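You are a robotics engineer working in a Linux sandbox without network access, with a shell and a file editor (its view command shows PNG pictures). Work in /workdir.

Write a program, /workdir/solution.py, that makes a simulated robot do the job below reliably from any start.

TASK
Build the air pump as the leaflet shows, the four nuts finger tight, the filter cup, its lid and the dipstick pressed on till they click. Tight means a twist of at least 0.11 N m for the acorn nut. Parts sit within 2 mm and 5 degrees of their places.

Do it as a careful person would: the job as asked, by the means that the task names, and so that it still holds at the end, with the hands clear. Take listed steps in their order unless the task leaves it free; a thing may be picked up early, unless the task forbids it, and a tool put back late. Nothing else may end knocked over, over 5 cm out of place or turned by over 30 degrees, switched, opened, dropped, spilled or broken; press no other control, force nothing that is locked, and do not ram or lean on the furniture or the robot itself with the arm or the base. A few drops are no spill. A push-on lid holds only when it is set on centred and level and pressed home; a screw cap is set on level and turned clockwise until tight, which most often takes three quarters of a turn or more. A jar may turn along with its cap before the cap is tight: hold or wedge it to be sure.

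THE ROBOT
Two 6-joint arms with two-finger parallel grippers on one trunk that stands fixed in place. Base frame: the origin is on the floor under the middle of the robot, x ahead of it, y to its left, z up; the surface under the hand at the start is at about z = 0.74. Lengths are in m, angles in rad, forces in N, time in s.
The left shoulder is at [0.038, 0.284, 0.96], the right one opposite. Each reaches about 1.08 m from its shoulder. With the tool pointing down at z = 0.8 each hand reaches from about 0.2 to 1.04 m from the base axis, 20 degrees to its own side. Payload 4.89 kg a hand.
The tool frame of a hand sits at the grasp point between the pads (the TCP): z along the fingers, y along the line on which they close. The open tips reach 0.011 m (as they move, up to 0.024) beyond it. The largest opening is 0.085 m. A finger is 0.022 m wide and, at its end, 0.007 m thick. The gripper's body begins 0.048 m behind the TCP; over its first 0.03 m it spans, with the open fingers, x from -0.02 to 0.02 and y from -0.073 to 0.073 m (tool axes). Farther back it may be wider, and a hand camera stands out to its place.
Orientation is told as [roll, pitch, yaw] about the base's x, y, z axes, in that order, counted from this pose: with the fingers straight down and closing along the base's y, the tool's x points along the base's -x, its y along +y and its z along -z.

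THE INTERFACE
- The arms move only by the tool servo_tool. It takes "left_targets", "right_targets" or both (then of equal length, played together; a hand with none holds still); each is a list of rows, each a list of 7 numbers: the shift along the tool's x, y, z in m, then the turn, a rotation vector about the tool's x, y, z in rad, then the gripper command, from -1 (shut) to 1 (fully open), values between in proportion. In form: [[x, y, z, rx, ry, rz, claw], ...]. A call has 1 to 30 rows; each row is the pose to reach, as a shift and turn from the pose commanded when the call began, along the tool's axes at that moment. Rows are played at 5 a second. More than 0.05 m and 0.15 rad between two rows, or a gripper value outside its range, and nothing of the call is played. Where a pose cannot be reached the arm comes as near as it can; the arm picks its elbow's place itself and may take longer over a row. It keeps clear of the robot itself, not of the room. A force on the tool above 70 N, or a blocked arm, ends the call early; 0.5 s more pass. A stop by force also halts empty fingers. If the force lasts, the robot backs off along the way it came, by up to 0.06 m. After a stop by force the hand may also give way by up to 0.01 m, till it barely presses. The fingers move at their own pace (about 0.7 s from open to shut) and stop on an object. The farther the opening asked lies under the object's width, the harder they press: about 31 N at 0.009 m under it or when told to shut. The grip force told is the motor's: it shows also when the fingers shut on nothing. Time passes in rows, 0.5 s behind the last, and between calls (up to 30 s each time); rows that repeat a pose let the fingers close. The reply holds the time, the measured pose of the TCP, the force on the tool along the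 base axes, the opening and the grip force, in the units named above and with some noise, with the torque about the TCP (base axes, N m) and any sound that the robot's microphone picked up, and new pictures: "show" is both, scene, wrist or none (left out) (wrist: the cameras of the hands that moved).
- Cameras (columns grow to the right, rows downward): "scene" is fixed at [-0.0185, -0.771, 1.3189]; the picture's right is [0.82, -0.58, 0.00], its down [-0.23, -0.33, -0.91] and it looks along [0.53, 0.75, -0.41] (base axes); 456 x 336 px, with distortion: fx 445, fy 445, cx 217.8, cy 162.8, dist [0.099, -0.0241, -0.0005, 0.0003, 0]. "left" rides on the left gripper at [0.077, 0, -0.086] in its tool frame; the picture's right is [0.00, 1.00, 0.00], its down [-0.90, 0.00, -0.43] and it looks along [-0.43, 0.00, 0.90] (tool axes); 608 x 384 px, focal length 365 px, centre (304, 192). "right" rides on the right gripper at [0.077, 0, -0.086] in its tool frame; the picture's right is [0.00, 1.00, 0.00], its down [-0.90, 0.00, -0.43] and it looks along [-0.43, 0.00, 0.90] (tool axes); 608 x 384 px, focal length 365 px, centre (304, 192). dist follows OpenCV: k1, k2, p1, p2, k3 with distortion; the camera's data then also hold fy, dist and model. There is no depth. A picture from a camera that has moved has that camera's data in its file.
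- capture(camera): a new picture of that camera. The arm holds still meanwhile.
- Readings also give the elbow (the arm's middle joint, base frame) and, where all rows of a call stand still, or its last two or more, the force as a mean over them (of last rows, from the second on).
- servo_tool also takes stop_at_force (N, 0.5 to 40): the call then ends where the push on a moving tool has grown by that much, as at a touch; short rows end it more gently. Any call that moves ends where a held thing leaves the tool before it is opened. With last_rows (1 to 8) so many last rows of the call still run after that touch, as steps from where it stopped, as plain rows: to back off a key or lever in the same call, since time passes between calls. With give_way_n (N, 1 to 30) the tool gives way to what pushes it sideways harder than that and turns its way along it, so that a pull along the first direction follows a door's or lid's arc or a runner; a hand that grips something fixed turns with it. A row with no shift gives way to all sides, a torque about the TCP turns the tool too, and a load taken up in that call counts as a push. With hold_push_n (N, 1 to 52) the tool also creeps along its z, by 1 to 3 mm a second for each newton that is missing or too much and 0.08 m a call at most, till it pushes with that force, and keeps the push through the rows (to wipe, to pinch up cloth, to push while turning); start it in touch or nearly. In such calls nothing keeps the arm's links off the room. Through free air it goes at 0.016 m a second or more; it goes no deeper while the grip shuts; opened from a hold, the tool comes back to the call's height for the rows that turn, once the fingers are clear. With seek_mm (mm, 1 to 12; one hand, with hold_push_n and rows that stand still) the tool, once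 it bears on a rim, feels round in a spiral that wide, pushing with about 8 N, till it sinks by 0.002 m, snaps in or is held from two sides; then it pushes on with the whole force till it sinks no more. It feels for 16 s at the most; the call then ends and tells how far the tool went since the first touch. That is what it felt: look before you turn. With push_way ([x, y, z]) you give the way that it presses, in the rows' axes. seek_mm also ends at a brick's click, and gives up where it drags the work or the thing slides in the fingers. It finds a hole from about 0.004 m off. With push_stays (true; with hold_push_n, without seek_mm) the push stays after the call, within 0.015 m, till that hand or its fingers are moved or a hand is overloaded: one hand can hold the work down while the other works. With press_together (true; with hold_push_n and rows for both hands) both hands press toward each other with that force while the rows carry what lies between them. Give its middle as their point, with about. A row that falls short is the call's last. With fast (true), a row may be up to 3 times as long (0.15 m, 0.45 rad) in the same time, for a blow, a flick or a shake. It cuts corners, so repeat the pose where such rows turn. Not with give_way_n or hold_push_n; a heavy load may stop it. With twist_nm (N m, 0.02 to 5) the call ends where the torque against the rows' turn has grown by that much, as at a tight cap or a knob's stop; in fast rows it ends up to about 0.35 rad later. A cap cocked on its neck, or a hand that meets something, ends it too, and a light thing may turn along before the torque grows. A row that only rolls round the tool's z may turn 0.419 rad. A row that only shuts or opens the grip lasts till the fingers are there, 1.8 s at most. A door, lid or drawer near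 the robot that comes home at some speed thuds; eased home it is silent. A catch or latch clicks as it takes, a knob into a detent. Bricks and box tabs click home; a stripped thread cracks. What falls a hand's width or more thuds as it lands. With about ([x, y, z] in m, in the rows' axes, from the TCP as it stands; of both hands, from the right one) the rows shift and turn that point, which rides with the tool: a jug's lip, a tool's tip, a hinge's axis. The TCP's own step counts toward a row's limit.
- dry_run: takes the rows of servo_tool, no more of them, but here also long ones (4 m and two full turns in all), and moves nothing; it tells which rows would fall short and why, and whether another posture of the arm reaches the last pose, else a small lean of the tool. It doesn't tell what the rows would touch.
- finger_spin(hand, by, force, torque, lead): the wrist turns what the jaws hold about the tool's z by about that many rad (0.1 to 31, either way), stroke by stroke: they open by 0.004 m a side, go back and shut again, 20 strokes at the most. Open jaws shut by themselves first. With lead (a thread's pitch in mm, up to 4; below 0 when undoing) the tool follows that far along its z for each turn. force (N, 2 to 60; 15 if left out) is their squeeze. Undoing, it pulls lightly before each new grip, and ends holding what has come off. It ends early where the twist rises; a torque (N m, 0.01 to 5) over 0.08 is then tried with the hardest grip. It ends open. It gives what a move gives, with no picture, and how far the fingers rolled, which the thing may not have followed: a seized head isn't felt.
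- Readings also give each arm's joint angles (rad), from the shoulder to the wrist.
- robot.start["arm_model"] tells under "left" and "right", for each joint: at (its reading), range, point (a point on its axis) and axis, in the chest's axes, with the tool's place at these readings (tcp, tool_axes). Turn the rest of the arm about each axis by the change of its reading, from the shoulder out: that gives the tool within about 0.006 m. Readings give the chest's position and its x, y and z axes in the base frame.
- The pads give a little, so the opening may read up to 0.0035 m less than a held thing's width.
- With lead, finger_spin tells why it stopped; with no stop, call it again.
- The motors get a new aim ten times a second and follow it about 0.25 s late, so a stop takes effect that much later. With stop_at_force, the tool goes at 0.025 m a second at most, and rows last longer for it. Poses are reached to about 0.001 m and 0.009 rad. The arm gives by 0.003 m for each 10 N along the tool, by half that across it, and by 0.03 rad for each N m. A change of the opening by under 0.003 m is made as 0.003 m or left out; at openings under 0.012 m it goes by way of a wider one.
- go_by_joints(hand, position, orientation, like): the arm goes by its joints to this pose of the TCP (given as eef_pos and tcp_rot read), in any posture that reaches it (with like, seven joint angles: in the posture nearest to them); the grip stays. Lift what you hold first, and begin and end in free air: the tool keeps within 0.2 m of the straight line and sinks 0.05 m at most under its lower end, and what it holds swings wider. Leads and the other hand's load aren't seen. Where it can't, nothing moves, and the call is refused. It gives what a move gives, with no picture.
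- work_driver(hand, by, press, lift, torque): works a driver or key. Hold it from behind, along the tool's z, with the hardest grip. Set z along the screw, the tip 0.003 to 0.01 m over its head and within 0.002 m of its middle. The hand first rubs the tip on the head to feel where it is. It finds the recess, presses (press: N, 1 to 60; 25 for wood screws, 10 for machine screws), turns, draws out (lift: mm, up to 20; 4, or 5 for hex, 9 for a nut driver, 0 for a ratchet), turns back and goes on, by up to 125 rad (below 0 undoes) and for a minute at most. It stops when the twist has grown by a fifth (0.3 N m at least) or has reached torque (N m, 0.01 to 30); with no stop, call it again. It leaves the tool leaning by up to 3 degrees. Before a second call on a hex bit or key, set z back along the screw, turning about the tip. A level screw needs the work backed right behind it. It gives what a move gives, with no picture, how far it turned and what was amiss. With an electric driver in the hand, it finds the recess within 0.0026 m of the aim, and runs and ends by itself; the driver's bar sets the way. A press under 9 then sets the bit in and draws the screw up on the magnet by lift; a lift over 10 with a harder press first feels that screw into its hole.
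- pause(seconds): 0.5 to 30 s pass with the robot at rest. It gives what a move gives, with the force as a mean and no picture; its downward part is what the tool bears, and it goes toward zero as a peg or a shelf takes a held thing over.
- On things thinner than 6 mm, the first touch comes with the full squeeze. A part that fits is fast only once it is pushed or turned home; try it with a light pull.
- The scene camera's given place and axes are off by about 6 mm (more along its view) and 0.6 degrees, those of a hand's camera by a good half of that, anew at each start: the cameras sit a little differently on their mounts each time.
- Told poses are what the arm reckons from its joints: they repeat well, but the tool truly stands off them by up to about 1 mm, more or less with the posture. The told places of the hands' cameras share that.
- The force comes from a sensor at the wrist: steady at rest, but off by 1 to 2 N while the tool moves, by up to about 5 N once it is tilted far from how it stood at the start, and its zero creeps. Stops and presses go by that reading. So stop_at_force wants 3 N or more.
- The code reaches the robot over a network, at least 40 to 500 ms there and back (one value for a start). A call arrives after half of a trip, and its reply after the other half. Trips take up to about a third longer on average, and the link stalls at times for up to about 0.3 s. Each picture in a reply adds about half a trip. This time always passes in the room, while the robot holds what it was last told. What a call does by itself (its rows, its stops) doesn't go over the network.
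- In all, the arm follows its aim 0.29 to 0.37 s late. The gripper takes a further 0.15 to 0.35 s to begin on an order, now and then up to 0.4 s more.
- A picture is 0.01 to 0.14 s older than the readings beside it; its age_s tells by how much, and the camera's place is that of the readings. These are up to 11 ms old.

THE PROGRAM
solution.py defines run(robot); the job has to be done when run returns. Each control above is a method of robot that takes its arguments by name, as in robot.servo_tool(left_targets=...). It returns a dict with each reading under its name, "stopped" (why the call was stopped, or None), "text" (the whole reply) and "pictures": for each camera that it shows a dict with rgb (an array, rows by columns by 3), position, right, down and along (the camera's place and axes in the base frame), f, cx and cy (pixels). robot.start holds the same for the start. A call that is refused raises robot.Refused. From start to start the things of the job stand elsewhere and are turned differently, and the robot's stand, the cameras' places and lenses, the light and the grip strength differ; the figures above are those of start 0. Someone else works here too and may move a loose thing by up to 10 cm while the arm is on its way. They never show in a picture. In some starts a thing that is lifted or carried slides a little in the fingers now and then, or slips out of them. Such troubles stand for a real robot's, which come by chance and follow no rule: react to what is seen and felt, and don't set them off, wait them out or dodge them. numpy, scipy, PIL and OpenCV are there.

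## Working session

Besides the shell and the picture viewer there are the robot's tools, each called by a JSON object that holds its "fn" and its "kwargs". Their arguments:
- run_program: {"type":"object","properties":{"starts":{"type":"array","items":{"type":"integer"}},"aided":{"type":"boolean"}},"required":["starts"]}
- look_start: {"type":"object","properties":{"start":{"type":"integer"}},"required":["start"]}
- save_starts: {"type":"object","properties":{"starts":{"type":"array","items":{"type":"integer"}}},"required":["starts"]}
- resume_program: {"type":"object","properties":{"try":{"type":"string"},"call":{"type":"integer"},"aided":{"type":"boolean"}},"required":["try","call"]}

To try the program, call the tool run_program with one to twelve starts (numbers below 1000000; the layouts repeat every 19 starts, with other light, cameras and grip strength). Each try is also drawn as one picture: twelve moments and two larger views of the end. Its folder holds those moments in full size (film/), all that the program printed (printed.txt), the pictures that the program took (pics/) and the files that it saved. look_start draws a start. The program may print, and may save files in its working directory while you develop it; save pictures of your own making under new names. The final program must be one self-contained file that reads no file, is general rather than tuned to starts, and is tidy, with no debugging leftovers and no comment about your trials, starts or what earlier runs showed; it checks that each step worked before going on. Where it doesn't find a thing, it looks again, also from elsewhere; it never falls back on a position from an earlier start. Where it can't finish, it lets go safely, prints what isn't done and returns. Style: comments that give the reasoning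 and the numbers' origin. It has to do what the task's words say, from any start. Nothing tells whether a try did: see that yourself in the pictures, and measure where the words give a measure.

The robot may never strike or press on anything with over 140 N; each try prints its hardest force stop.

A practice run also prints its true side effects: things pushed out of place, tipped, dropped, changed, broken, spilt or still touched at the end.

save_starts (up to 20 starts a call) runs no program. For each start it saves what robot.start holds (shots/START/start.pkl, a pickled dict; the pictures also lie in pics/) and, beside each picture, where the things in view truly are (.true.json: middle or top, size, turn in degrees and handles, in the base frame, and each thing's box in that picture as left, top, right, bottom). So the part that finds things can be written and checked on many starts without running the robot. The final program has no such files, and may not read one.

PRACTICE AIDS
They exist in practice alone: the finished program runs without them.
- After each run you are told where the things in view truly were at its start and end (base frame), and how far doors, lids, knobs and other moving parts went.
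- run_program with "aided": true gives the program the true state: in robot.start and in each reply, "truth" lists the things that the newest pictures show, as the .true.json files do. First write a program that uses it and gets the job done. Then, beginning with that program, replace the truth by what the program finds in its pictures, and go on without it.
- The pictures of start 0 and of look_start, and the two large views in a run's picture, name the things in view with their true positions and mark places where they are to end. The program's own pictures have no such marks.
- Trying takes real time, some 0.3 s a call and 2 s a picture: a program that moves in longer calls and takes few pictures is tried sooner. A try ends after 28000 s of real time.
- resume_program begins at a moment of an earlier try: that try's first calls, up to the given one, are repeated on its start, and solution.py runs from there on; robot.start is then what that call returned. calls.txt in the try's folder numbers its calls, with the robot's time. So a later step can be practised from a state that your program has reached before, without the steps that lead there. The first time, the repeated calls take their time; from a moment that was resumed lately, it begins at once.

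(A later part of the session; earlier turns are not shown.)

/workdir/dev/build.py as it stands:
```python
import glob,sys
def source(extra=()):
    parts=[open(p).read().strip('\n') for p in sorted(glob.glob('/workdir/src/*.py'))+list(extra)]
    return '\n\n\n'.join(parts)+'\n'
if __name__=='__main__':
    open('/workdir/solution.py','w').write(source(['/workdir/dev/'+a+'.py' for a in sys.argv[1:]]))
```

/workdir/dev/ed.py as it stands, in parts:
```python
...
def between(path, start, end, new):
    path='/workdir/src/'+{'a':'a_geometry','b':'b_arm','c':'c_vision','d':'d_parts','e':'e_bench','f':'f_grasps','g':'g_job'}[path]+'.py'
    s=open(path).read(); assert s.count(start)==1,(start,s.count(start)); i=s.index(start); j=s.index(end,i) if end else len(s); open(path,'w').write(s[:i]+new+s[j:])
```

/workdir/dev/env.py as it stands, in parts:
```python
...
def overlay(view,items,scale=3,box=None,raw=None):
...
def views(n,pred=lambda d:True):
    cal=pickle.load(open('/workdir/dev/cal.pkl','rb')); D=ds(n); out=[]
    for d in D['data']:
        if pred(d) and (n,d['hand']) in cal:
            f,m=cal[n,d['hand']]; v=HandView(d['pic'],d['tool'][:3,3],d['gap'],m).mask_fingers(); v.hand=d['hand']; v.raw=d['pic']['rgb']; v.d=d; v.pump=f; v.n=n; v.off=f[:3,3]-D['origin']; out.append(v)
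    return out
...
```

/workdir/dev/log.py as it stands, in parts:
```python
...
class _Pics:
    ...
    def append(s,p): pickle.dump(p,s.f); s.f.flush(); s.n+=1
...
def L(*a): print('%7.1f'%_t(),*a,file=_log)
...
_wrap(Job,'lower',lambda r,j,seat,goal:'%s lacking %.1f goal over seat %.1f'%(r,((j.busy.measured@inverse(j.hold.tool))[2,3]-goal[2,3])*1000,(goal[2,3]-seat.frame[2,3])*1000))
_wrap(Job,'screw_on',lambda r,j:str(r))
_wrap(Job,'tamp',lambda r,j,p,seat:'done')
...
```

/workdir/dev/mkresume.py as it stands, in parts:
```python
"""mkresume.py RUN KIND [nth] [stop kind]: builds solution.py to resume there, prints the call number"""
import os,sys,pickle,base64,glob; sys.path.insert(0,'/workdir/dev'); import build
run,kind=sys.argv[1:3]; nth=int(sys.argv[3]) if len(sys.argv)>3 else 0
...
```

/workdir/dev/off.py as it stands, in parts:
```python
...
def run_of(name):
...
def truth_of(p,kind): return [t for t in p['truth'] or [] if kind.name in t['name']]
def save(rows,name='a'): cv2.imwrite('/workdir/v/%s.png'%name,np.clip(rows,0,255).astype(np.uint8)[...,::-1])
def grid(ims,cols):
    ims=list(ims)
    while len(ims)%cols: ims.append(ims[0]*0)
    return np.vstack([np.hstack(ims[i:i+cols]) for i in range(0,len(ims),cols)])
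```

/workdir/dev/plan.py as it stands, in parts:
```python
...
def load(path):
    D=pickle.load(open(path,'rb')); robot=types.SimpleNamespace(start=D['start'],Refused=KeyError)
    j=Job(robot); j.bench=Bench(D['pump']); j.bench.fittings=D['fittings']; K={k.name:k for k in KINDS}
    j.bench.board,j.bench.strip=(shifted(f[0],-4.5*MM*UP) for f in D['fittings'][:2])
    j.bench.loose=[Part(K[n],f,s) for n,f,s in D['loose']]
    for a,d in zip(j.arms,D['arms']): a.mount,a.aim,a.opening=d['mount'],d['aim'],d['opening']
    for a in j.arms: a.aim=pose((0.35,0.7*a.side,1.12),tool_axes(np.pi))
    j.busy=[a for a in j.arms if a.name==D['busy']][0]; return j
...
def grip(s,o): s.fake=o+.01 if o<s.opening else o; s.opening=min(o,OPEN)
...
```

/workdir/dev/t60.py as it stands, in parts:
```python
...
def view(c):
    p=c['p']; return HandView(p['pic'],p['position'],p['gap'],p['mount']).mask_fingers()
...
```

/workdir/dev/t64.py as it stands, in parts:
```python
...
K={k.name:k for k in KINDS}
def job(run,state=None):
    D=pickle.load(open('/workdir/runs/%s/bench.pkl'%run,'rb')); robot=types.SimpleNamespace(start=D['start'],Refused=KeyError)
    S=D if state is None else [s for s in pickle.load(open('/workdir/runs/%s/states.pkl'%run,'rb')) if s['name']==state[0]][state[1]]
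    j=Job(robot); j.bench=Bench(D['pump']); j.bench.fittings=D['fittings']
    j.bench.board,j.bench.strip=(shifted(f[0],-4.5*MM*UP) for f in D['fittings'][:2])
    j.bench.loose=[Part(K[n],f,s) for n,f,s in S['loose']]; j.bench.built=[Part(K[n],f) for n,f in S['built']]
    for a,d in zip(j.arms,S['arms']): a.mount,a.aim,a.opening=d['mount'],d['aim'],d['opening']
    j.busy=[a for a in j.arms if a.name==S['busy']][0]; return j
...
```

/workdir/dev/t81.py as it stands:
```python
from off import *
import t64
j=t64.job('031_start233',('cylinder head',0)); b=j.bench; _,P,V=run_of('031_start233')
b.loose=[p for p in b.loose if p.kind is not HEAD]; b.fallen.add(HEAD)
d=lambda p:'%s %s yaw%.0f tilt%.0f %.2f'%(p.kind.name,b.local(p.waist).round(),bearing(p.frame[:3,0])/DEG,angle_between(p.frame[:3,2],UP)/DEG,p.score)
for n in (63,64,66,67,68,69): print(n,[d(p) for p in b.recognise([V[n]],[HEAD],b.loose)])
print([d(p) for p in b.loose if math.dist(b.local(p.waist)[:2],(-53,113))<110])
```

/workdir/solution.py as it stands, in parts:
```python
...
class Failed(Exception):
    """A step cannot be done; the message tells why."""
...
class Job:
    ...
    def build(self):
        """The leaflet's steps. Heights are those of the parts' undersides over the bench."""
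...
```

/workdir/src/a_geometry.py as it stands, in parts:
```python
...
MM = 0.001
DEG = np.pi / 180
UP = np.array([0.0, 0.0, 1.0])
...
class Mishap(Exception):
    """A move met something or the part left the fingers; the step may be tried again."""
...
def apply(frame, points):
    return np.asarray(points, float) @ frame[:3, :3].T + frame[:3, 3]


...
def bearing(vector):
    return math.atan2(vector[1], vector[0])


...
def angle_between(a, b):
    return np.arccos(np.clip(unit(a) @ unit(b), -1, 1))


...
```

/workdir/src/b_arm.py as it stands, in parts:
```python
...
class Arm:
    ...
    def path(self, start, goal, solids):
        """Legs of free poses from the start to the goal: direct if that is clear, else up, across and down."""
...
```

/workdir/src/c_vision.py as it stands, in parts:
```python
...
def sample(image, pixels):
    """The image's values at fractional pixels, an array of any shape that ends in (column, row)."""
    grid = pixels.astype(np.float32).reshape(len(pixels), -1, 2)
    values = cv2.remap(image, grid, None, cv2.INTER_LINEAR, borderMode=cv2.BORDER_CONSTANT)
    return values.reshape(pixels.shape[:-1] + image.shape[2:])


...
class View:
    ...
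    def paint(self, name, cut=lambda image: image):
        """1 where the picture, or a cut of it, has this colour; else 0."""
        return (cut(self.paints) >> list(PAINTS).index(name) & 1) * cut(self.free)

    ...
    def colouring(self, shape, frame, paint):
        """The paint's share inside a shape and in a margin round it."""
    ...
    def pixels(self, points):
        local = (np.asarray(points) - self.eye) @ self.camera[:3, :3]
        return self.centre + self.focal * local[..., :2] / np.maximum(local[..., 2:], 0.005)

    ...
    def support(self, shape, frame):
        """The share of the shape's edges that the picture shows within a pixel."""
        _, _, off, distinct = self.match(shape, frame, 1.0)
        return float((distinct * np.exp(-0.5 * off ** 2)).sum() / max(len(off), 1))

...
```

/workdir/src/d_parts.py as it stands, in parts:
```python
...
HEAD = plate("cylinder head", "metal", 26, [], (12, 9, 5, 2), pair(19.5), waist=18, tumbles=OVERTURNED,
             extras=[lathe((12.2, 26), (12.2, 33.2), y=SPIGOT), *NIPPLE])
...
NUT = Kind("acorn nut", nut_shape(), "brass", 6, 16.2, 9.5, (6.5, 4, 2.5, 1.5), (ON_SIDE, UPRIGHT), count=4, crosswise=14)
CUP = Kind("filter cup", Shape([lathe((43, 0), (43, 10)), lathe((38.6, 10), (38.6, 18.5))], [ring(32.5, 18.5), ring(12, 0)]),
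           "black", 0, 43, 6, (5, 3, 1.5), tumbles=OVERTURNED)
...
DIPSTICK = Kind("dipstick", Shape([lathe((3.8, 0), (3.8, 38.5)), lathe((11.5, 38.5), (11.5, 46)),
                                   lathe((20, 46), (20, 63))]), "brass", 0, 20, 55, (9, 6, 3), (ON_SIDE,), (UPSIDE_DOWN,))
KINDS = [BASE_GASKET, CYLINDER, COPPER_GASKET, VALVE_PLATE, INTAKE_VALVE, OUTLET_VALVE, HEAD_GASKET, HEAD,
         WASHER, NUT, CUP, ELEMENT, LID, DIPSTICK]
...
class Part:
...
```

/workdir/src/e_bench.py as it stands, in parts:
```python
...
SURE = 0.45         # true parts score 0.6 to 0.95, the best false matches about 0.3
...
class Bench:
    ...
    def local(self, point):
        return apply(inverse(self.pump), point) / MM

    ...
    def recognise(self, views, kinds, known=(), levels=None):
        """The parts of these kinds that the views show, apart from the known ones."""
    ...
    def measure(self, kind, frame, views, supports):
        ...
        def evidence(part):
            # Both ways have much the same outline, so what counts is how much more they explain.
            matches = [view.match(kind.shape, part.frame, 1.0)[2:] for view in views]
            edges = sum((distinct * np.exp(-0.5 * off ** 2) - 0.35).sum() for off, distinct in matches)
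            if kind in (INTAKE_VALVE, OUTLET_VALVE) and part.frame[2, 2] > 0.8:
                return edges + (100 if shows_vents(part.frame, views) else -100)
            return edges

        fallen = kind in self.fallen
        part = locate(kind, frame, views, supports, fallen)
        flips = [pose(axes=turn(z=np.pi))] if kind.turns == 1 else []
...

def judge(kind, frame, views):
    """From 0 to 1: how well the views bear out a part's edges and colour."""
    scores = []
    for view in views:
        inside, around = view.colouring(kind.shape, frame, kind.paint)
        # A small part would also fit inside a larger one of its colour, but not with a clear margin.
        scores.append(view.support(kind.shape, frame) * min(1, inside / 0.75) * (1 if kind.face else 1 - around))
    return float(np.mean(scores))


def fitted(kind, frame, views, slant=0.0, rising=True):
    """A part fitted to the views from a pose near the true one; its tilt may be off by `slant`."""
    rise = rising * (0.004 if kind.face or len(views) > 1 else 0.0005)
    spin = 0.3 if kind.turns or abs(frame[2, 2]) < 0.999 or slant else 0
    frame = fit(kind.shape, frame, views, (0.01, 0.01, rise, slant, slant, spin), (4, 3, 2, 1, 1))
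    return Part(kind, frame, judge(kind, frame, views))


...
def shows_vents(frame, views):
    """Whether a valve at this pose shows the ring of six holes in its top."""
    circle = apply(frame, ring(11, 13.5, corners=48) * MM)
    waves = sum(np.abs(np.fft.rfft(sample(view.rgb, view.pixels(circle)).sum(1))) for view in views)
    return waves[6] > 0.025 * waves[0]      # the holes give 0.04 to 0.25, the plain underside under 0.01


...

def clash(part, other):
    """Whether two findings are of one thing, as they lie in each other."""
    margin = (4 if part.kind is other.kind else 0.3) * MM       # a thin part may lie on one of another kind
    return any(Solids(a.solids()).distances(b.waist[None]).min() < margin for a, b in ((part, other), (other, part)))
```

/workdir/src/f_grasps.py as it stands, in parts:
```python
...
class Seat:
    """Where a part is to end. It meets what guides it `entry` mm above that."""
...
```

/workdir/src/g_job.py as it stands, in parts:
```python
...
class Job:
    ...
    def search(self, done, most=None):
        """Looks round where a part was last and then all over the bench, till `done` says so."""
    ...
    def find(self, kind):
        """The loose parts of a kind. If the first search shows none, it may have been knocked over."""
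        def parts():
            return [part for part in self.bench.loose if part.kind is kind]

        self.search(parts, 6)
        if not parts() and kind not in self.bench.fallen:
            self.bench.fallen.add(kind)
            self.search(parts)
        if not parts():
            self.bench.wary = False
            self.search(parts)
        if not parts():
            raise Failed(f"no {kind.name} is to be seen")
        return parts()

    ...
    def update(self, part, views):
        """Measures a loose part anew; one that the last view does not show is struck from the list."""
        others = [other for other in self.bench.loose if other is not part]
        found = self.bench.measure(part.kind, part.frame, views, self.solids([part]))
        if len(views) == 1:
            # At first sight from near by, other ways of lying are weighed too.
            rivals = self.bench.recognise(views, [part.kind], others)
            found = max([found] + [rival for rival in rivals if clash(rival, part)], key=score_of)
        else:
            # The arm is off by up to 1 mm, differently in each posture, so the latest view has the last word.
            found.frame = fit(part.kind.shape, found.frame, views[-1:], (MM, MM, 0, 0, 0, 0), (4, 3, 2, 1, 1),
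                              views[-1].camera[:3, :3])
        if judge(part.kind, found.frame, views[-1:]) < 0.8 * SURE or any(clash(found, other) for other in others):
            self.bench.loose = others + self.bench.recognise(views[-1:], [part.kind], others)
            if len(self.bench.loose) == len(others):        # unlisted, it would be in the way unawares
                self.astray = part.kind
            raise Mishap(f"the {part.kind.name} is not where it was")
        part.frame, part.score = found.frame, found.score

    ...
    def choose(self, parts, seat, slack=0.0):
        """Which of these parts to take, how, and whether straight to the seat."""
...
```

```bash
cd /workdir; cat > /tmp/e2.py <<'E'
import sys; sys.path.insert(0,'/workdir/dev'); from ed import *
between('e','def clash(part, other):','    margin = (4 if','''def clash(part, other):
    """Whether a finding is only another one over again, as they lie in each other."""
    if part.kind.width > 2 * other.kind.width:      # it may have fallen on a small thing and pushed that aside
        return False
''')
sub('e','''                return edges + (100 if shows_vents(part.frame, views) else -100)
''','''                return edges + (100 if shows_vents(part.frame, views) else -100)
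            if kind is HEAD:
                nipple = apply(part.frame, np.linspace((0, -44, 11.5), (0, -56, 11.5), 7) * MM)
                return edges + 100 * sum(sample(view.paint("brass"), view.pixels(nipple)).mean() for view in views)
''')
sub('g','''        if not parts():
            self.bench.wary = False
            self.search(parts)
''','''        if not parts():     # something else may be listed where it lies, so the list is made anew
            self.bench.loose, self.bench.wary = [], False
            self.search(lambda: not any(map(self.bench.lacking, KINDS)))
''')
E
python3 /tmp/e2.py; cd dev; python3 t81.py; grep -n "DROPPING dipstick" -A12 ../runs/031_start243/log.txt | cut -c1-200 | grep -v "grip ask\|ease\|settle" | head -30; grep -n "DROPPING filter cup" -A14 ../runs/031_start237/log.txt | cut -c1-200 | grep -v "grip ask\|ease\|settle" | tail -12
```

```text
63 ['cylinder head [-55. 112.  26.] yaw23 tilt13 0.67']
64 ['cylinder head [-53. 113.  27.] yaw22 tilt13 0.83']
66 ['cylinder head [-52. 113.  31.] yaw24 tilt24 0.69']
67 ['cylinder head [-54. 113.  26.] yaw23 tilt12 0.91']
68 ['cylinder head [-53. 113.  27.] yaw23 tilt12 0.92']
69 []
['acorn nut [-48.  93.   7.] yaw13 tilt90 0.72']
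538: 1915.7 DROPPING dipstick at [-88.4  35.6  72.3] yaw-90 tilt0.0 31 of 34
543- 1921.9 recover ok 
544- 1921.9 trace from [-105.    35.4  139.3]
545- 1934.9 recognise #[174, 175] dipstick [-119.6 -140.4   10. ] yaw-8 tilt90.0 0.82 truth - 
546- 1934.9 trace False 
547- 1934.9 choose left  straight=False cost 1.2 open 32 pick [-111.5  -86.    28.3] side-98 lean0 place [-140.   -60.    28.3] side135 lean0 [2.9s]
548- 1942.7 update #176 [-119.3 -140.2   10. ] yaw-8 tilt90.0 score 0.79 truth - 
549- 1942.7 choose left  straight=False cost 1.2 open 32 pick [-111.4  -85.8   28.3] side-98 lean0 place [-140.   -60.    28.3] side135 lean0 [3.2s]
550- 1949.3 update #177 [-119.2 -140.4    9.9] yaw-8 tilt90.0 score 0.80 truth - 
--
567: 2008.5 DROPPING dipstick at [-108.6  -72.    27.4] yaw-108 tilt23.1 18 of 32
572- 2014.6 recover ok 
573- 2014.6 trace from [-97.2 -75.4  97.3]
574- 2024.6 recognise #[181, 182] dipstick [  9.5 -86.5   1.8] yaw84 tilt68.8 0.61 truth - 
575- 2024.6 trace False 
576- 2024.6 choose right  straight=True cost 3.5 open 32 pick [-53.8 -80.9  35.3] side-6 lean42 place [-60.6   0.   86.5] side-180 lean27 
577- 2031.0   ! update Mishap the dipstick is not where it was
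313: 1104.1 DROPPING filter cup at [ 36.5 -23.8 203.2] yaw-9 tilt0.2 8 of 11
314- 1105.4 note right stopped=None heard=thud rolled=None at [ 37.7 -26.5 227.6] gap 54.8 
319- 1110.3 recover ok 
320- 1110.3 trace from [ 37.7 -26.5 227.6]
321- 1126.6 seen_on #120 False seat:truth - 
322- 1330.6 trace False [13.4s]
323- 1578.1   ! find Failed no filter cup is to be seen
324- 1578.1   ! install Failed no filter cup is to be seen
325- 1578.1 GAVEUP filter cup no filter cup is to be seen
326- 1582.7 end, cpu 188 calls 669 pics 184
```

```bash
cd /workdir/dev; cat > t82.py <<'E'
from off import *
import t64,sys
run,kind,rng=sys.argv[1],K[sys.argv[2]],eval(sys.argv[3])
j=t64.job(run,(kind.name,0)); b=j.bench; _,P,V=run_of(run)
b.loose=[p for p in b.loose if p.kind is not kind]; b.fallen.add(kind)
d=lambda p:'%s %s yaw%.0f tilt%.0f %.2f'%(p.kind.name,b.local(p.waist).round(),bearing(p.frame[:3,0])/DEG,angle_between(p.frame[:3,2],UP)/DEG,p.score)
for n in rng:
    r=b.recognise([V[n]],[kind],b.loose if len(sys.argv)<5 else [])
    T=truth_of(P[n],kind)
    if r or T: print(n,[d(p) for p in r],[(b.local(t['centre']).round(),t['tilt']) for t in T])
if kind is DIPSTICK:
    p=b.recognise([V[183]],[kind],b.loose)[0]; b.loose.append(p); seat=Seat(DIPSTICK,P[183]['seat'][1],46,0,clicks=True, leans=(-27, -36, -45, -54))
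    t,p,s=j.choose([p],seat); print(t and (t.arm.name,t.cost,s,d(Part(kind,t.goal))))
E
python3 t82.py 031_start237 "filter cup" "range(118,152)" x; python3 t82.py 031_start243 dipstick "range(181,188)"; grep -n "update\|recognise" ../runs/031_start228/log.txt | grep -n "" | sed -n 1,1p >/dev/null; grep -n "DROPPING filter cup" -A30 ../runs/031_start228/log.txt | grep "update\|recognise\|DROP" | cut -c1-170 | head -12
```

```text
182 ['dipstick [-24. -82.   8.] yaw0 tilt180 0.77'] []
183 ['dipstick [-27. -82.   8.] yaw0 tilt180 0.79'] []
184 ['dipstick [-27. -82.   8.] yaw0 tilt180 0.76'] []
185 ['dipstick [-26. -83.   8.] yaw0 tilt180 0.81'] []
186 ['dipstick [-26. -81.   8.] yaw0 tilt180 0.75'] []
('left', np.float64(7.221696075467166), False, 'dipstick [-140.  -30.   10.] yaw-0 tilt90 0.00')
325: 1113.7 DROPPING filter cup at [ -56.4 -134.6   60.1] yaw60 tilt0.0 11 of 22
332- 1125.8 recognise #[91] filter cup [ -56.  -133.9    0. ] yaw-180 tilt0.0 0.64 err[-0.1  0.3  1.1] tilt0 
335- 1130.3 update #92 [ -55.8 -134.2    0. ] yaw180 tilt0.0 score 0.77 err[0.2 0.  1.1] tilt0 
337- 1137.5 update #93 [ -56.3 -134.2   -0.2] yaw180 tilt0.0 score 0.71 err[-0.3  0.1  0.9] tilt0 
342: 1148.6 DROPPING filter cup at [-84.2 -81.2 203. ] yaw-135 tilt0.0 14 of 19
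350- 1161.6 recognise #[94] filter cup [-90.  -83.4  18.5] yaw0 tilt180.0 0.83 truth - 
353- 1170.7 update #95 [-90.2 -82.2  19. ] yaw2 tilt161.4 score 0.76 err[ 0.3 -1.7  1. ] tilt180 
355- 1180.5   ! update Mishap the filter cup is not where it was
360- 1188.6 recognise #[97] filter cup [-89.9 -83.4  18.5] yaw0 tilt180.0 0.81 err[ 0.2 -0.1  0.1] tilt180 
363- 1196.1 update #98 [-90.2 -82.2  19. ] yaw2 tilt161.6 score 0.73 err[ 0.2 -1.8  1. ] tilt180 
365- 1208.8   ! update Mishap the filter cup is not where it was
370- 1219.2 recognise #[100] filter cup [-90.3 -83.5  18.5] yaw0 tilt180.0 0.73 truth - 
```

```bash
cd /workdir/dev; ls ../runs/031_start237 ../runs/031_start237/film | head -40; cat > t83.py <<'E'
from off import *
import t64,sys
run='031_start228'; kind=CUP
j=t64.job(run,(kind.name,0)); b=j.bench; _,P,V=run_of(run)
b.loose=[p for p in b.loose if p.kind is not kind]; b.fallen.add(kind)
d=lambda p:'%s %s yaw%.0f tilt%.0f %.2f'%(p.kind.name,b.local(p.waist).round(1),bearing(p.frame[:3,0])/DEG,angle_between(p.frame[:3,2],UP)/DEG,p.score)
for n in (94,97,100):
    p=b.recognise([V[n]],[kind],b.loose)[0]; b.loose.append(p); print(n,d(p))
    try:
        j.update(p,[V[n+1]]); print('  ',d(p)); j.update(p,[V[n+1],V[n+2]]); print('  ',d(p),judge(kind,p.frame,[V[n+2]]))
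    except Mishap as e: print('  ',e,judge(kind,p.frame,[V[n+2]]),V[n+2].support(kind.shape,p.frame),V[n+2].colouring(kind.shape,p.frame,'black'))
    b.loose=[p for p in b.loose if p.kind is not kind]
E
python3 t83.py
```

```text
../runs/031_start237:
bench.pkl
calls.txt
film
film.png
log.txt
pics
pics.pkl
printed.txt
solution.py
states.pkl

../runs/031_start237/film:
00_0s.png
01_38s.png
02_92s.png
03_164s.png
04_237s.png
05_366s.png
06_515s.png
07_804s.png
08_945s.png
09_1104s.png
10_1363s.png
11_1583s.png
94 filter cup [-90.  -83.4  12.5] yaw0 tilt180 0.83
   filter cup [-90.  -83.4  12.5] yaw0 tilt180 0.72
   the filter cup is not where it was 0.3442389170517662 0.7488706265687545 (np.float32(0.9869483), np.float64(0.5403225806451613))
97 filter cup [-89.9 -83.4  12.5] yaw0 tilt180 0.81
   filter cup [-90.  -83.5  12.5] yaw0 tilt180 0.71
   the filter cup is not where it was 0.2906429902230089 0.49613797638991125 (np.float32(0.99153155), np.float64(0.4141891891891892))
100 filter cup [-90.3 -83.5  12.5] yaw0 tilt180 0.73
   filter cup [-90.5 -83.6  12.5] yaw0 tilt180 0.83
   the filter cup is not where it was 0.24688447789088183 0.5133938866999158 (np.float32(0.45877302), np.float64(0.21384803921568626))
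```

```bash
cd /workdir/dev; cat >> t83.py <<'E'
ims=[]
for n in (96,99,102):
    ims.append(overlay(V[n],[(kind.shape,p.frame)],scale=1,box='all',raw=V[n].raw))
f=cv2.imread('/workdir/runs/031_start237/film/11_1583s.png')[...,::-1]; print(f.shape)
ims.append(cv2.resize(f,(608,384)))
save(grid(ims,2))
E
python3 t83.py | tail -1; grep -n "def colouring" -A22 ../src/c_vision.py; grep -n "def mask_fingers" -A14 ../src/c_vision.py
```

```text
(400, 640, 3)
143:    def colouring(self, shape, frame, paint):
144-        """The paint's share inside a shape and in a margin round it."""
145-        drawing, free, painted, glint = self.window(shape, frame, paint)
146-        inside = cv2.erode(drawing, np.ones((3, 3))) == 2
147-        near, wide = (cv2.dilate(drawing, np.ones((width, width))) > 0 for width in (5, 13))
148-        # Glints may be of any colour, so they count little against the paint.
149-        counted = (free - 0.8 * glint * (1 - painted))[inside].sum()
150-        return painted[inside].sum() / max(counted, 1), painted[wide & ~near].sum() / max((wide & ~near).sum(), 1)
151-
152-    def centred(self, shape, frame, paint):
153-        """The pose shifted level, so that the shape lies on the middle of its patch of paint."""
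154-        for _ in range(2):
155-            drawing, free, painted, glint = self.window(shape, frame, paint)
156-            patch = np.argwhere((painted > 0) & (cv2.dilate(drawing, np.ones((7, 7))) > 0) | (glint * drawing > 0))
157-            drawn = np.argwhere(drawing * free == 2)
158-            if len(patch) and len(drawn):
159-                pixel = self.pixels(frame[:3, 3]) + (patch.mean(0) - drawn.mean(0))[::-1]
160-                frame = pose(self.on_level(pixel, frame[2, 3]), frame[:3, :3])
161-        return frame
162-
163-    def pixels(self, points):
164-        local = (np.asarray(points) - self.eye) @ self.camera[:3, :3]
165-        return self.centre + self.focal * local[..., :2] / np.maximum(local[..., 2:], 0.005)
265:    def mask_fingers(self):
266-        return self.mask(finger_shape(self.gap, whole=True), self.tool)
267-
268-
269-def finger_shape(gap, whole=False):
270-    """The two pads in the tool frame; `whole` adds what carries them."""
271-    def box(x, y, z):
272-        return np.array(list(itertools.product(x, y, z)), float)
273-
274-    tip = [(side * (7.6 + 3 * np.cos(angle)), -3.6 + 3 * np.sin(angle))
275-           for side in (1, -1) for angle in np.linspace(0, np.pi / 2, 4)]
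276-    bodies = [np.array([(x, y, z) for x, z in tip + [(10.6, -37.2), (-10.6, -37.2)] for y in (0.15, 7.25)])]
277-    if whole:
278-        bodies += [box((-11, 11), (0, 7.5), (-38, 0)), box((-8, 8), (7, 14), (-45, -7)),
279-                   np.vstack([box((-14, 14), (3, 22), (-60, -35)), box((-14, 14), (3, 45), (-60, -48))])]
```

View /workdir/v/a.png

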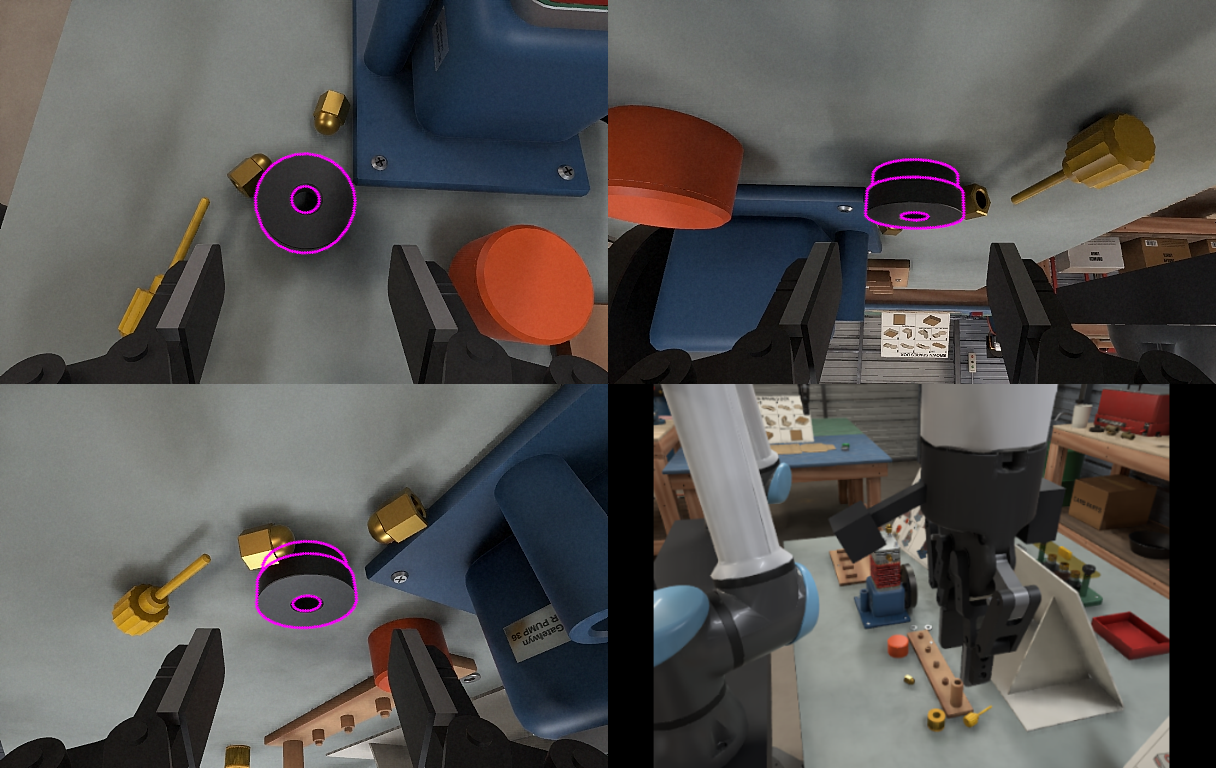

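```bash
cd /workdir; cat > /tmp/e3.py <<'E'
import sys; sys.path.insert(0,'/workdir/dev'); from ed import *
between('e','def judge(kind, frame, views):','def fitted(','''def judge(kind, frame, views, known=False):
    """From 0 to 1: how well the views bear out a part's edges and colour. A known part may be in glare or shade."""
    scores = []
    for view in views:
        inside, around = view.colouring(kind.shape, frame, kind.paint)
        # A small part would also fit inside a larger one of its colour, but not with a clear margin.
        colour = min(1, inside / 0.5) if known else min(1, inside / 0.75) * (1 if kind.face else 1 - around)
        scores.append(view.support(kind.shape, frame) * colour)
    return float(np.mean(scores))


''')
sub('g','''        if judge(part.kind, found.frame, views[-1:]) < 0.8 * SURE or any(clash(found, other) for other in others):
''','''        if judge(part.kind, found.frame, views[-1:], len(views) > 1) < 0.8 * SURE or any(clash(found, other) for other in others):
''')
E
python3 /tmp/e3.py; cd dev; python3 t83.py | head -9; cat plan.py | head -70
```

```text
94 filter cup [-90.  -83.4  12.5] yaw0 tilt180 0.83
   filter cup [-90.  -83.4  12.5] yaw0 tilt180 0.72
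   filter cup [-90.1 -83.4  12.5] yaw0 tilt180 0.52 0.349116435904633
97 filter cup [-89.9 -83.4  12.5] yaw0 tilt180 0.81
   filter cup [-90.  -83.5  12.5] yaw0 tilt180 0.71
   filter cup [-90.3 -83.4  12.9] yaw0 tilt180 0.51 0.3435771956669451
100 filter cup [-90.3 -83.5  12.5] yaw0 tilt180 0.73
   filter cup [-90.5 -83.6  12.5] yaw0 tilt180 0.83
   filter cup [-90.3 -83.8  12.8] yaw0 tilt180 0.55 0.2767693981501952
"""kinematic dry run of the whole job on a saved bench"""
from env import *
import types
def load(path):
    D=pickle.load(open(path,'rb')); robot=types.SimpleNamespace(start=D['start'],Refused=KeyError)
    j=Job(robot); j.bench=Bench(D['pump']); j.bench.fittings=D['fittings']; K={k.name:k for k in KINDS}
    j.bench.board,j.bench.strip=(shifted(f[0],-4.5*MM*UP) for f in D['fittings'][:2])
    j.bench.loose=[Part(K[n],f,s) for n,f,s in D['loose']]
    for a,d in zip(j.arms,D['arms']): a.mount,a.aim,a.opening=d['mount'],d['aim'],d['opening']
    for a in j.arms: a.aim=pose((0.35,0.7*a.side,1.12),tool_axes(np.pi))
    j.busy=[a for a in j.arms if a.name==D['busy']][0]; return j
J=[None]; TIME=[0]
def play(self,poses,**o):
    self.aim=poses[-1]; TIME[0]+=.2*len(poses)+.9
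    assert all(self.joints(p) is not None for p in poses), 'unreachable'
    return False
Arm.play=play; Arm.measured=property(lambda s:getattr(s,'aim',np.eye(4))); Arm.gap=property(lambda s:getattr(s,'fake',.085))
def grip(s,o): s.fake=o+.01 if o<s.opening else o; s.opening=min(o,OPEN)
Arm.grip=grip; Arm.force=lambda s:np.zeros(3)
Arm.picture=lambda s:types.SimpleNamespace(mask_fingers=lambda:None,eye=(s.aim@s.mount)[:3,3])
Job.update=lambda *a:None; Job.look_in_hand=lambda s:None
def seen_on(s,part,seat):
    assert s.glance(apply(seat.frame,seat.kind.height*UP),0.17,tilt=30,without=[part]); return True
Job.seen_on=seen_on
def lower(s,seat,goal): s.busy.play([goal@s.hold.tool]); s.busy.clicks+=1; return True
Job.lower=lower
def screw_on(s): s.held=s.busy.load=None; s.busy.opening=.022; s.busy.move(shifted(s.busy.aim,.025*UP)); return True
Job.screw_on=screw_on
def feel(s,shift,f,**k): s.play([shifted(s.aim,shift*(0.55 if abs(shift[2]+.02)<1e-9 else 1))]); return False
Arm.feel=feel; Arm.press=lambda s,f,**k:None
_c=Job.choose; N=[0]
def choose(s,parts,seat,*a):
    t0=time.time(); r=t,p,st=_c(s,parts,seat,*a); N[0]+=1
    tl=lambda f:'side%4.0f lean%3.0f'%(bearing(f[:3,0])/DEG,angle_between(f[:3,2],-UP)/DEG)
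    if not t: print('  NONE',p.kind.name,s.bench.local(p.waist).round())
    elif (N[0]%2==0 or a) and (VERBOSE or t.cost>(4.5 if st else 7.5)): print('  %-15s %s %-5s %s cost %.1f open %2.0f %s pick %s %s place %s %s %.1fs'%(p.kind.name,'seat ' if st else 'bench',t.arm.name,'rough'*t.hold.rough+'pinch'*t.hold.pinch,t.cost,t.opening/MM,'ov%.0f'%(depth_of(p.kind,t.hold)/MM),s.bench.local(p.waist).round(),tl(p.frame@t.hold.tool),'+%.0f'%((t.goal[2,3]-seat.frame[2,3])/MM) if st else s.bench.local(t.goal[:3,3]).round(),tl(t.goal@t.hold.tool),time.time()-t0),flush=True)
    return r
Job.choose=choose
def find(s,kind):
    p=[p for p in s.bench.loose if p.kind is kind]
    if not p: raise Failed('missing '+kind.name)
    return p
Job.find=find
_tr=Arm.travel
def travel(s,goal,solids):
    try: _tr(s,goal,solids)
    except Mishap:
        hand=gripper_balls(s.opening)+([] if s.load is None else [s.load]); print('  NOWAY',s.name,s.aim[:3,3],goal[:3,3],s.joints(s.aim),s.joints(goal))
        if VERBOSE:
            for t in (s.aim,goal): print('   ',[round(solids.clearance(moved_balls(t,g))/MM,1) for g in hand],s.clearance(t,[],solids)/MM,'up',[round(s.clearance(shifted(t,h*UP),hand,solids)/MM,1) for h in (0,.01,.02,.04,.08,.13,.2,.3)],'back',[round(s.clearance(backed(t,h),hand,solids)/MM,1) for h in (.01,.02,.04,.08,.13,.2,.3)])
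        raise
Arm.travel=travel
_br=Job.bring
def bring(s,goal):
    rows=[]; arm=s.busy; p0=Arm.play; a0=arm.aim
    def pl(a,poses,**o): rows.extend(poses); return p0(a,poses,**o)
    Arm.play=pl; t0=time.time()
    try: _br(s,goal)
    finally: Arm.play=p0
    z=np.array([s.bench.local(apply(r@inverse(s.hold.tool),s.held.kind.shape.corners))[:,2].min() for r in rows]); HIGH.append((len(z),(z>90).sum()))
    if VERBOSE: print('      bring %d rows, %d high, z'%(len(z),(z>90).sum()),z.round().astype(int).tolist()[::2],'%.1fs'%(time.time()-t0))
Job.bring=bring; HIGH=[]
VERBOSE='-v' in sys.argv
def one(path):
    import io,contextlib
    out=io.StringIO()
    with contextlib.redirect_stdout(out):
        j=load(glob.glob('/workdir/runs/%s/bench2.pkl'%path)[0]); t=time.time(); print(path,j.bench.pump[:2,3]); TIME[0]=N[0]=0
        try: j.build(); j.withdraw()
        except Failed as e: print('  FAILED',e)
```

```bash
cd /workdir/dev; sed -i 's/^def screw_on(s): s.held=s.busy.load=None;/def screw_on(s,way): s.tight=True; s.held=s.busy.load=None;/' plan.py; sed -i "s/_wrap(Job,'screw_on',lambda r,j:str(r))/_wrap(Job,'screw_on',lambda r,j,w:'%s way %.1f'%(j.tight,w)); _wrap(Job,'tighten',lambda r,j,p,s:'done')/" log.py; cat mkresume.py resume.py; tail -8 plan.py; (OMP_NUM_THREADS=1 timeout 500 python3 plan.py 018_start0 018_start12 2>&1 | cut -c1-170 | head -30)
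```

```text
"""mkresume.py RUN KIND [nth] [stop kind]: builds solution.py to resume there, prints the call number"""
import os,sys,pickle,base64,glob; sys.path.insert(0,'/workdir/dev'); import build
run,kind=sys.argv[1:3]; nth=int(sys.argv[3]) if len(sys.argv)>3 else 0
S=[s for s in pickle.load(open('/workdir/runs/%s/states.pkl'%run,'rb')) if s['name']==kind][nth]
B=pickle.load(open(glob.glob('/workdir/runs/%s/bench*.pkl'%run)[0],'rb')); S['start']=B['start']; S['fittings']=B['fittings']
open('/workdir/dev/_state.py','w').write('RESUME=%r\nSTOP_AT=%r\nSKIP=%r\n'%(base64.b64encode(pickle.dumps(S)),sys.argv[4] if len(sys.argv)>4 else None,os.environ.get('SKIP','').split(',')))
open('/workdir/solution.py','w').write(build.source(['/workdir/dev/%s.py'%n for n in ('log','_state','resume')])); print('call',S['call'])
# ---- resume from a logged state ----
import base64
_S=pickle.loads(base64.b64decode(RESUME))
_run3=run
def run(robot):
    class R:
        start={**_S['start'],**robot.start}
        def __getattr__(s,n): return getattr(robot,n)
    K={k.name:k for k in KINDS}; todo=[Part(K[n],f) for n,f in _S['built']]; _calls[0]=_S['call']
    def survey(j):
        j.bench=Bench(_S['pump']); j.bench.fittings=_S['fittings']; j.bench.board,j.bench.strip=(shifted(f[0],-4.5*MM*UP) for f in _S['fittings'][:2]); j.bench.loose=[Part(K[n],f,s) for n,f,s in _S['loose']]
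        for a,d in zip(j.arms,_S['arms']): a.mount,a.offset,a.aim,a.opening=d['mount'],d['offset'],d['aim'],d['opening']; a.sureness=3
        j.busy=[a for a in j.arms if a.name==_S['busy']][0]
        pickle.dump(dict(_dump(j),start=_S['start']),open('bench0.pkl','wb'))
    Job.survey=survey; inst=Job.install
    def install(j,seat):
        if not todo and seat.kind.name in SKIP: todo.append(Part(seat.kind,seat.frame))
        if not todo: return inst(j,seat)
        j.bench.built.append(todo.pop(0)); return j.bench.built[-1].frame
    Job.install=install
    _run3(R())
        print('  cpu %.0f sim %.0f transfers %d rows/high %s'%(time.time()-t,TIME[0],N[0]//2,np.sum(HIGH,0))); HIGH.clear()
if __name__=='__main__':
    from multiprocessing import Pool
    paths=[a for a in sys.argv[1:] if a!='-v']
    if paths==['all']: paths=list({int(p.split('start')[1].split('/')[0])%19:p.split('/')[3] for p in sorted(glob.glob('/workdir/runs/*/bench2.pkl'))}.values())
    with Pool(2) as p:
        for o in p.imap(one,paths): print(o,end='',flush=True)
multiprocessing.pool.RemoteTraceback: 
"""
Traceback (most recent call last):
  File "/workdir/dev/plan.py", line 68, in one
    j=load(glob.glob('/workdir/runs/%s/bench2.pkl'%path)[0]); t=time.time(); print(path,j.bench.pump[:2,3]); TIME[0]=N[0]=0
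           ~~~~~~~~~~~~~~~~~~~~~~~~~~~~~~~~~~~~~~~~~~~~~^^^
IndexError: list index out of range
"""

The above exception was the direct cause of the following exception:

Traceback (most recent call last):
  File "/workdir/dev/plan.py", line 78, in <module>
    for o in p.imap(one,paths): print(o,end='',flush=True)
             ~~~~~~^^^^^^^^^^^
IndexError: list index out of range
```

```bash
cd /workdir/dev; ls ../runs/*/bench2.pkl | cut -d/ -f3 | tr '\n' ' '; cat > dropnut.py <<'E'
# ---- practice: lets the nut fall onto its stud ----
_bring=Job.bring; _left=[2]
def _bring2(j,goal):
    _bring(j,goal)
    if j.held.kind is NUT and _left[0]:
        _left[0]-=1; arm=j.busy; o=arm.opening; L('DROPPING')
        arm.grip(j.hold.width+.012); arm.grip(o); raise Mishap('let fall')
Job.bring=_bring2
E
R=$(ls ../runs/*/bench2.pkl | cut -d/ -f3 | tail -2 | tr '\n' ' '); (OMP_NUM_THREADS=1 timeout 500 python3 plan.py $R 2>&1 | cut -c1-170 | head -30); python3 - <<'E'
import pickle
for s in pickle.load(open('/workdir/runs/029_start196/states.pkl','rb')): print(s['name'],s['call'],end='; ')
E
grep "=====" ../runs/029_start196/log.txt | tail -9
```

```text
018_start10 018_start12 018_start14 018_start15 023_start103 023_start104 023_start106 023_start111 023_start112 023_start113 024_start121 024_start127 025_start115 026_start133 026_start135 026_start136 026_start137 026_start138 026_start139 027_start153 027_start168 027_start169 027_start168 [0.49 0.03]
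  valve plate     seat  right  cost 5.5 open 85 ov14 pick [-37. 196.  24.] side 179 lean 14 place +4 side-180 lean  9 0.4s
  acorn nut       bench right  cost 7.8 open 28 ov10 pick [-148. -105.    7.] side -39 lean 36 place [-140. -135.    0.] side 110 lean 54 0.7s
  acorn nut       bench right  cost 7.6 open 28 ov10 pick [-194. -285.    7.] side 115 lean 36 place [-170. -255.    0.] side 130 lean 54 0.3s
  acorn nut       bench right  cost 7.7 open 28 ov10 pick [ -50. -240.    7.] side  45 lean 36 place [ -50. -225.    0.] side  90 lean 54 0.5s
  dipstick        seat  right  cost 5.6 open 32 ov16 pick [ -50. -150.   10.] side -45 lean 36 place +2 side-180 lean 54 0.2s
  NOWAY right [ 0.47 -0.13  0.82] [ 0.41 -0.09  0.8 ] [0.27 0.33 2.07 2.27 1.44 0.79] [ 0.76  0.47  2.18  2.67  2.2  -1.6 ]
Trying again: the right hand has no free way.
  dipstick        seat  right  cost 5.4 open 32 ov16 pick [ -50. -150.   10.] side  90 lean 36 place +2 side-180 lean 54 0.3s
  cpu 77 sim 659 transfers 28 rows/high [424 214]
027_start169 [ 0.59 -0.02]
  copper gasket   seat  right  cost 5.5 open 85 ov18 pick [-36. 319.  21.] side-179 lean  4 place +12 side 180 lean 18 0.3s
  valve plate     seat  right  cost 5.2 open 85 ov10 pick [-36. 194.  23.] side-177 lean 20 place +3 side 180 lean  0 0.3s
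  acorn nut       bench right  cost 7.6 open 28 ov10 pick [ -95. -315.    7.] side  90 lean 36 place [ -95. -315.    0.] side  70 lean 54 0.3s
  dipstick        seat  right  cost 5.4 open 32 ov16 pick [ -95. -135.   10.] side -45 lean 36 place +2 side 180 lean 54 0.2s
  cpu 85 sim 682 transfers 29 rows/high [448 235]
base gasket 40; finned cylinder 59; copper gasket 85; valve plate 105; intake valve 122; outlet valve 142; head gasket 163; cylinder head 187; washer 209; washer 229; washer 249; washer 269; acorn nut 374; acorn nut 426; acorn nut 469; acorn nut 523; filter cup 601; filter element 644; filter lid 665; dipstick 706;   613.3 ===== washer calls 269
  835.8 ===== acorn nut calls 374
 1091.0 ===== acorn nut calls 426
 1323.4 ===== acorn nut calls 469
 1583.4 ===== acorn nut calls 523
 1916.2 ===== filter cup calls 601
 1992.8 ===== filter element calls 644
 2037.0 ===== filter lid calls 665
 2115.6 ===== dipstick calls 706
```

```bash
cd /workdir/dev; cat >> dropnut.py <<'E'
_i2=Job.install
def _i3(j,seat):
    if sum(p.kind is NUT for p in j.bench.built)>=2: raise Failed('stop')
    return _i2(j,seat)
Job.install=_i3
E
python3 mkresume.py 029_start196 "acorn nut" 0; python3 - <<'E'
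import sys; sys.path.insert(0,'/workdir/dev'); import build
open('/workdir/solution.py','w').write(build.source(['/workdir/dev/%s.py'%n for n in ('log','dropnut','_state','resume')]))
E
```

```text
call 374
```

{"fn": "resume_program", "kwargs": {"try": "029_start196", "call": 374, "aided": true}}

```text
start 196: the program ran to its end; ended at 1343 s after 98 calls; force stops 0; side effects: none; picture: runs/032_start196/film.png
truly, at the start (base frame, m): base gasket middle [0.63, 0.227, 0.762], turned -90.0 degrees; copper gasket middle [0.554, 0.334, 0.761], turned -93.0 degrees; head gasket middle [0.63, 0.342, 0.762], turned -90.0 degrees; valve plate middle [0.537, 0.221, 0.765], turned -97.0 degrees; finned cylinder middle [0.428, 0.049, 0.77], turned -74.0 degrees; intake valve middle [0.702, -0.145, 0.748], turned 45.0 degrees; outlet valve middle [0.513, 0.034, 0.748], turned 68.0 degrees; cylinder head middle [0.435, 0.224, 0.756], turned -122.0 degrees; stud washer middle [0.635, -0.115, 0.76], turned -90.0 degrees; stud washer middle [0.635, -0.165, 0.76], turned -90.0 degrees; stud washer middle [0.635, -0.215, 0.76], turned -90.0 degrees; stud washer middle [0.635, -0.265, 0.76], turned -90.0 degrees; filter element middle [0.566, -0.265, 0.751], turned -3.0 degrees; acorn nut middle [0.595, 0.109, 0.747], turned 73.0 degrees; acorn nut middle [0.389, -0.071, 0.747], turned 12.0 degrees; acorn nut middle [0.523, -0.107, 0.747], turned 87.0 degrees
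truly, at the end (base frame, m): base gasket middle [0.59, 0.03, 0.826], turned -89.0 degrees; copper gasket middle [0.59, 0.029, 0.887], turned -90.0 degrees; head gasket middle [0.59, 0.03, 0.897], turned -91.0 degrees; valve plate middle [0.59, 0.03, 0.892], turned -90.0 degrees; finned cylinder middle [0.59, 0.03, 0.856], turned -90.0 degrees; intake valve middle [0.59, 0.041, 0.899], turned 120.0 degrees; outlet valve middle [0.59, 0.018, 0.899], turned -25.0 degrees; cylinder head middle [0.591, 0.021, 0.914], turned -90.0 degrees; stud washer middle [0.609, 0.06, 0.925], turned -57.0 degrees; filter element middle [0.566, -0.265, 0.751], turned -3.0 degrees; acorn nut middle [0.595, 0.109, 0.747], turned 73.0 degrees; acorn nut middle [0.57, -0.001, 0.936], turned 40.0 degrees; acorn nut middle [0.523, -0.107, 0.747], turned 87.0 degrees; acorn nut middle [0.61, 0.061, 0.936], turned -133.0 degrees; filter lid middle [0.588, -0.376, 0.754], turned -104.0 degrees; oil dipstick middle [0.439, -0.146, 0.75], turned -46.0 degrees
Trying again: let fall.
Trying again: the right hand fell short.
Trying again: let fall.
Stopped: stop.
Not fitted: acorn nut, filter cup, filter element, filter lid, dipstick.
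```

```bash
cd /workdir; grep -A14 "DROPPING" runs/032_start196/log.txt | cut -c1-200 | head -40; grep -B8 -A3 "fell short" runs/032_start196/log.txt | cut -c1-220 | head -24
```

```text
  898.9 DROPPING
  900.4 grip ask 25.9 gap 26.4 force 0 
  903.0 note right stopped=stopped in row 1 (right hand): the held thing left the tool; the commanded pose is now the measured one heard=None rolled=None at [ 18.5  31.6 236.7] gap 4.0 
  903.0 grip ask 4.0 gap 4.0 force 0 
  904.4 ease F[-1.6 -2.1  3.7] at [ 18.8  31.4 236.5] 
  905.8 grip ask 10.0 gap 9.9 force 0 
  907.1 recover ok 
  907.1 trace from [ 18.8  31.4 236.5]
  910.2 seen_on #5 off [0.3 0.1 7.9] tilt 0.3 seat:err[-0.7 -0.2 -7.8] tilt0 
  910.2 trace True 
  913.3 seen_on #6 off [0.3 0.  7.8] tilt 0.3 seat:err[-0.7 -0.2 -7.8] tilt0 
  920.2 feel False by 30.0 -> [ 19.3  30.9 217.7] F[-0.2  0.1  0.1] 
  982.8 note right stopped=None heard=None rolled=18.326 at [ 19.7  31.2 214.9] gap 25.1 
 1044.1 note right stopped=None heard=None rolled=15.708 at [ 19.6  31.1 212.2] gap 25.1 
 1078.8 note right stopped=the twist at the wrist rose to the torque asked for heard=None rolled=4.014 at [ 19.6  31.2 211.5] gap 25.1 
--
 1149.1 DROPPING
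 1150.6 grip ask 25.9 gap 25.7 force 0 
 1152.2 grip ask 4.0 gap 0.0 force 16 
 1153.5 ease F[2.4 0.2 1.7] at [-19.6 -31.1 236.5] 
 1155.3 grip ask 6.0 gap 5.9 force 1 
 1156.5 recover ok 
 1156.5 trace from [-19.6 -31.1 236.5]
 1159.5 seen_on #13 off [0.2 0.  8.2] tilt 0.5 seat:err[ 0.3 -0.2 -7.8] tilt0 
 1159.5 trace True 
 1162.7 seen_on #14 off [0.2 0.  8.1] tilt 0.4 seat:err[ 0.3 -0.2 -7.8] tilt0 
 1169.8 feel False by 30.0 -> [-19.8 -31.  217.3] F[ 0.3 -0.1  0.3] 
 1234.0 note right stopped=None heard=None rolled=18.326 at [-19.2 -31.  214. ] gap 25.1 
 1295.2 note right stopped=None heard=None rolled=15.708 at [-19.4 -30.8 211.8] gap 24.8 
 1330.3 note right stopped=the twist at the wrist rose to the torque asked for heard=None rolled=4.328 at [-19.4 -31.  211. ] gap 24.5 
 1331.5 screw_on True way 6.6 
 1096.2 settle left [ 0.2 -0.2  0. ] 
 1098.0 feel False by 13.3 -> [-198.7 -113.2   27. ] F[ 0.4  0.6 -2.5] 
 1099.7 feel True by 2.5 -> [-199.  -113.2   25.4] F[ 0.3  0.8 -1.6] 
 1101.3 grip ask 4.0 gap 16.1 force 25 
 1111.7 in_fingers #10 moved(tool) [-0.  0. -0.] rot [-0.   0.1 -0. ] support 0.74 (was 0.73) err[-0.3  0.1  1. ] tilt0 
 1115.5 settle left [ 0.   0.5 -0.9] 
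 1117.2 feel False by 20.0 -> [-188.7  -72.2   28.6] F[-2.1 -1.5  1.8] 
 1119.2 grip ask 23.1 gap 23.2 force 0 
 1120.3   ! put_down Mishap the right hand fell short
 1121.6 ease F[ 0.4 -0.5 -0.5] at [-188.7  -72.5   47.5] 
 1123.2 grip ask 29.2 gap 29.1 force 0 
 1124.6 recover ok 
```

```bash
cd /workdir; python3 dev/build.py log; cp -r src src_bak_1805; wc -l solution.py; free -m | head -2; pgrep -fa python | head -3
```

```text
2409 solution.py
               total        used        free      shared  buff/cache   available
Mem:            3984         359        3654          13         187        3624
```

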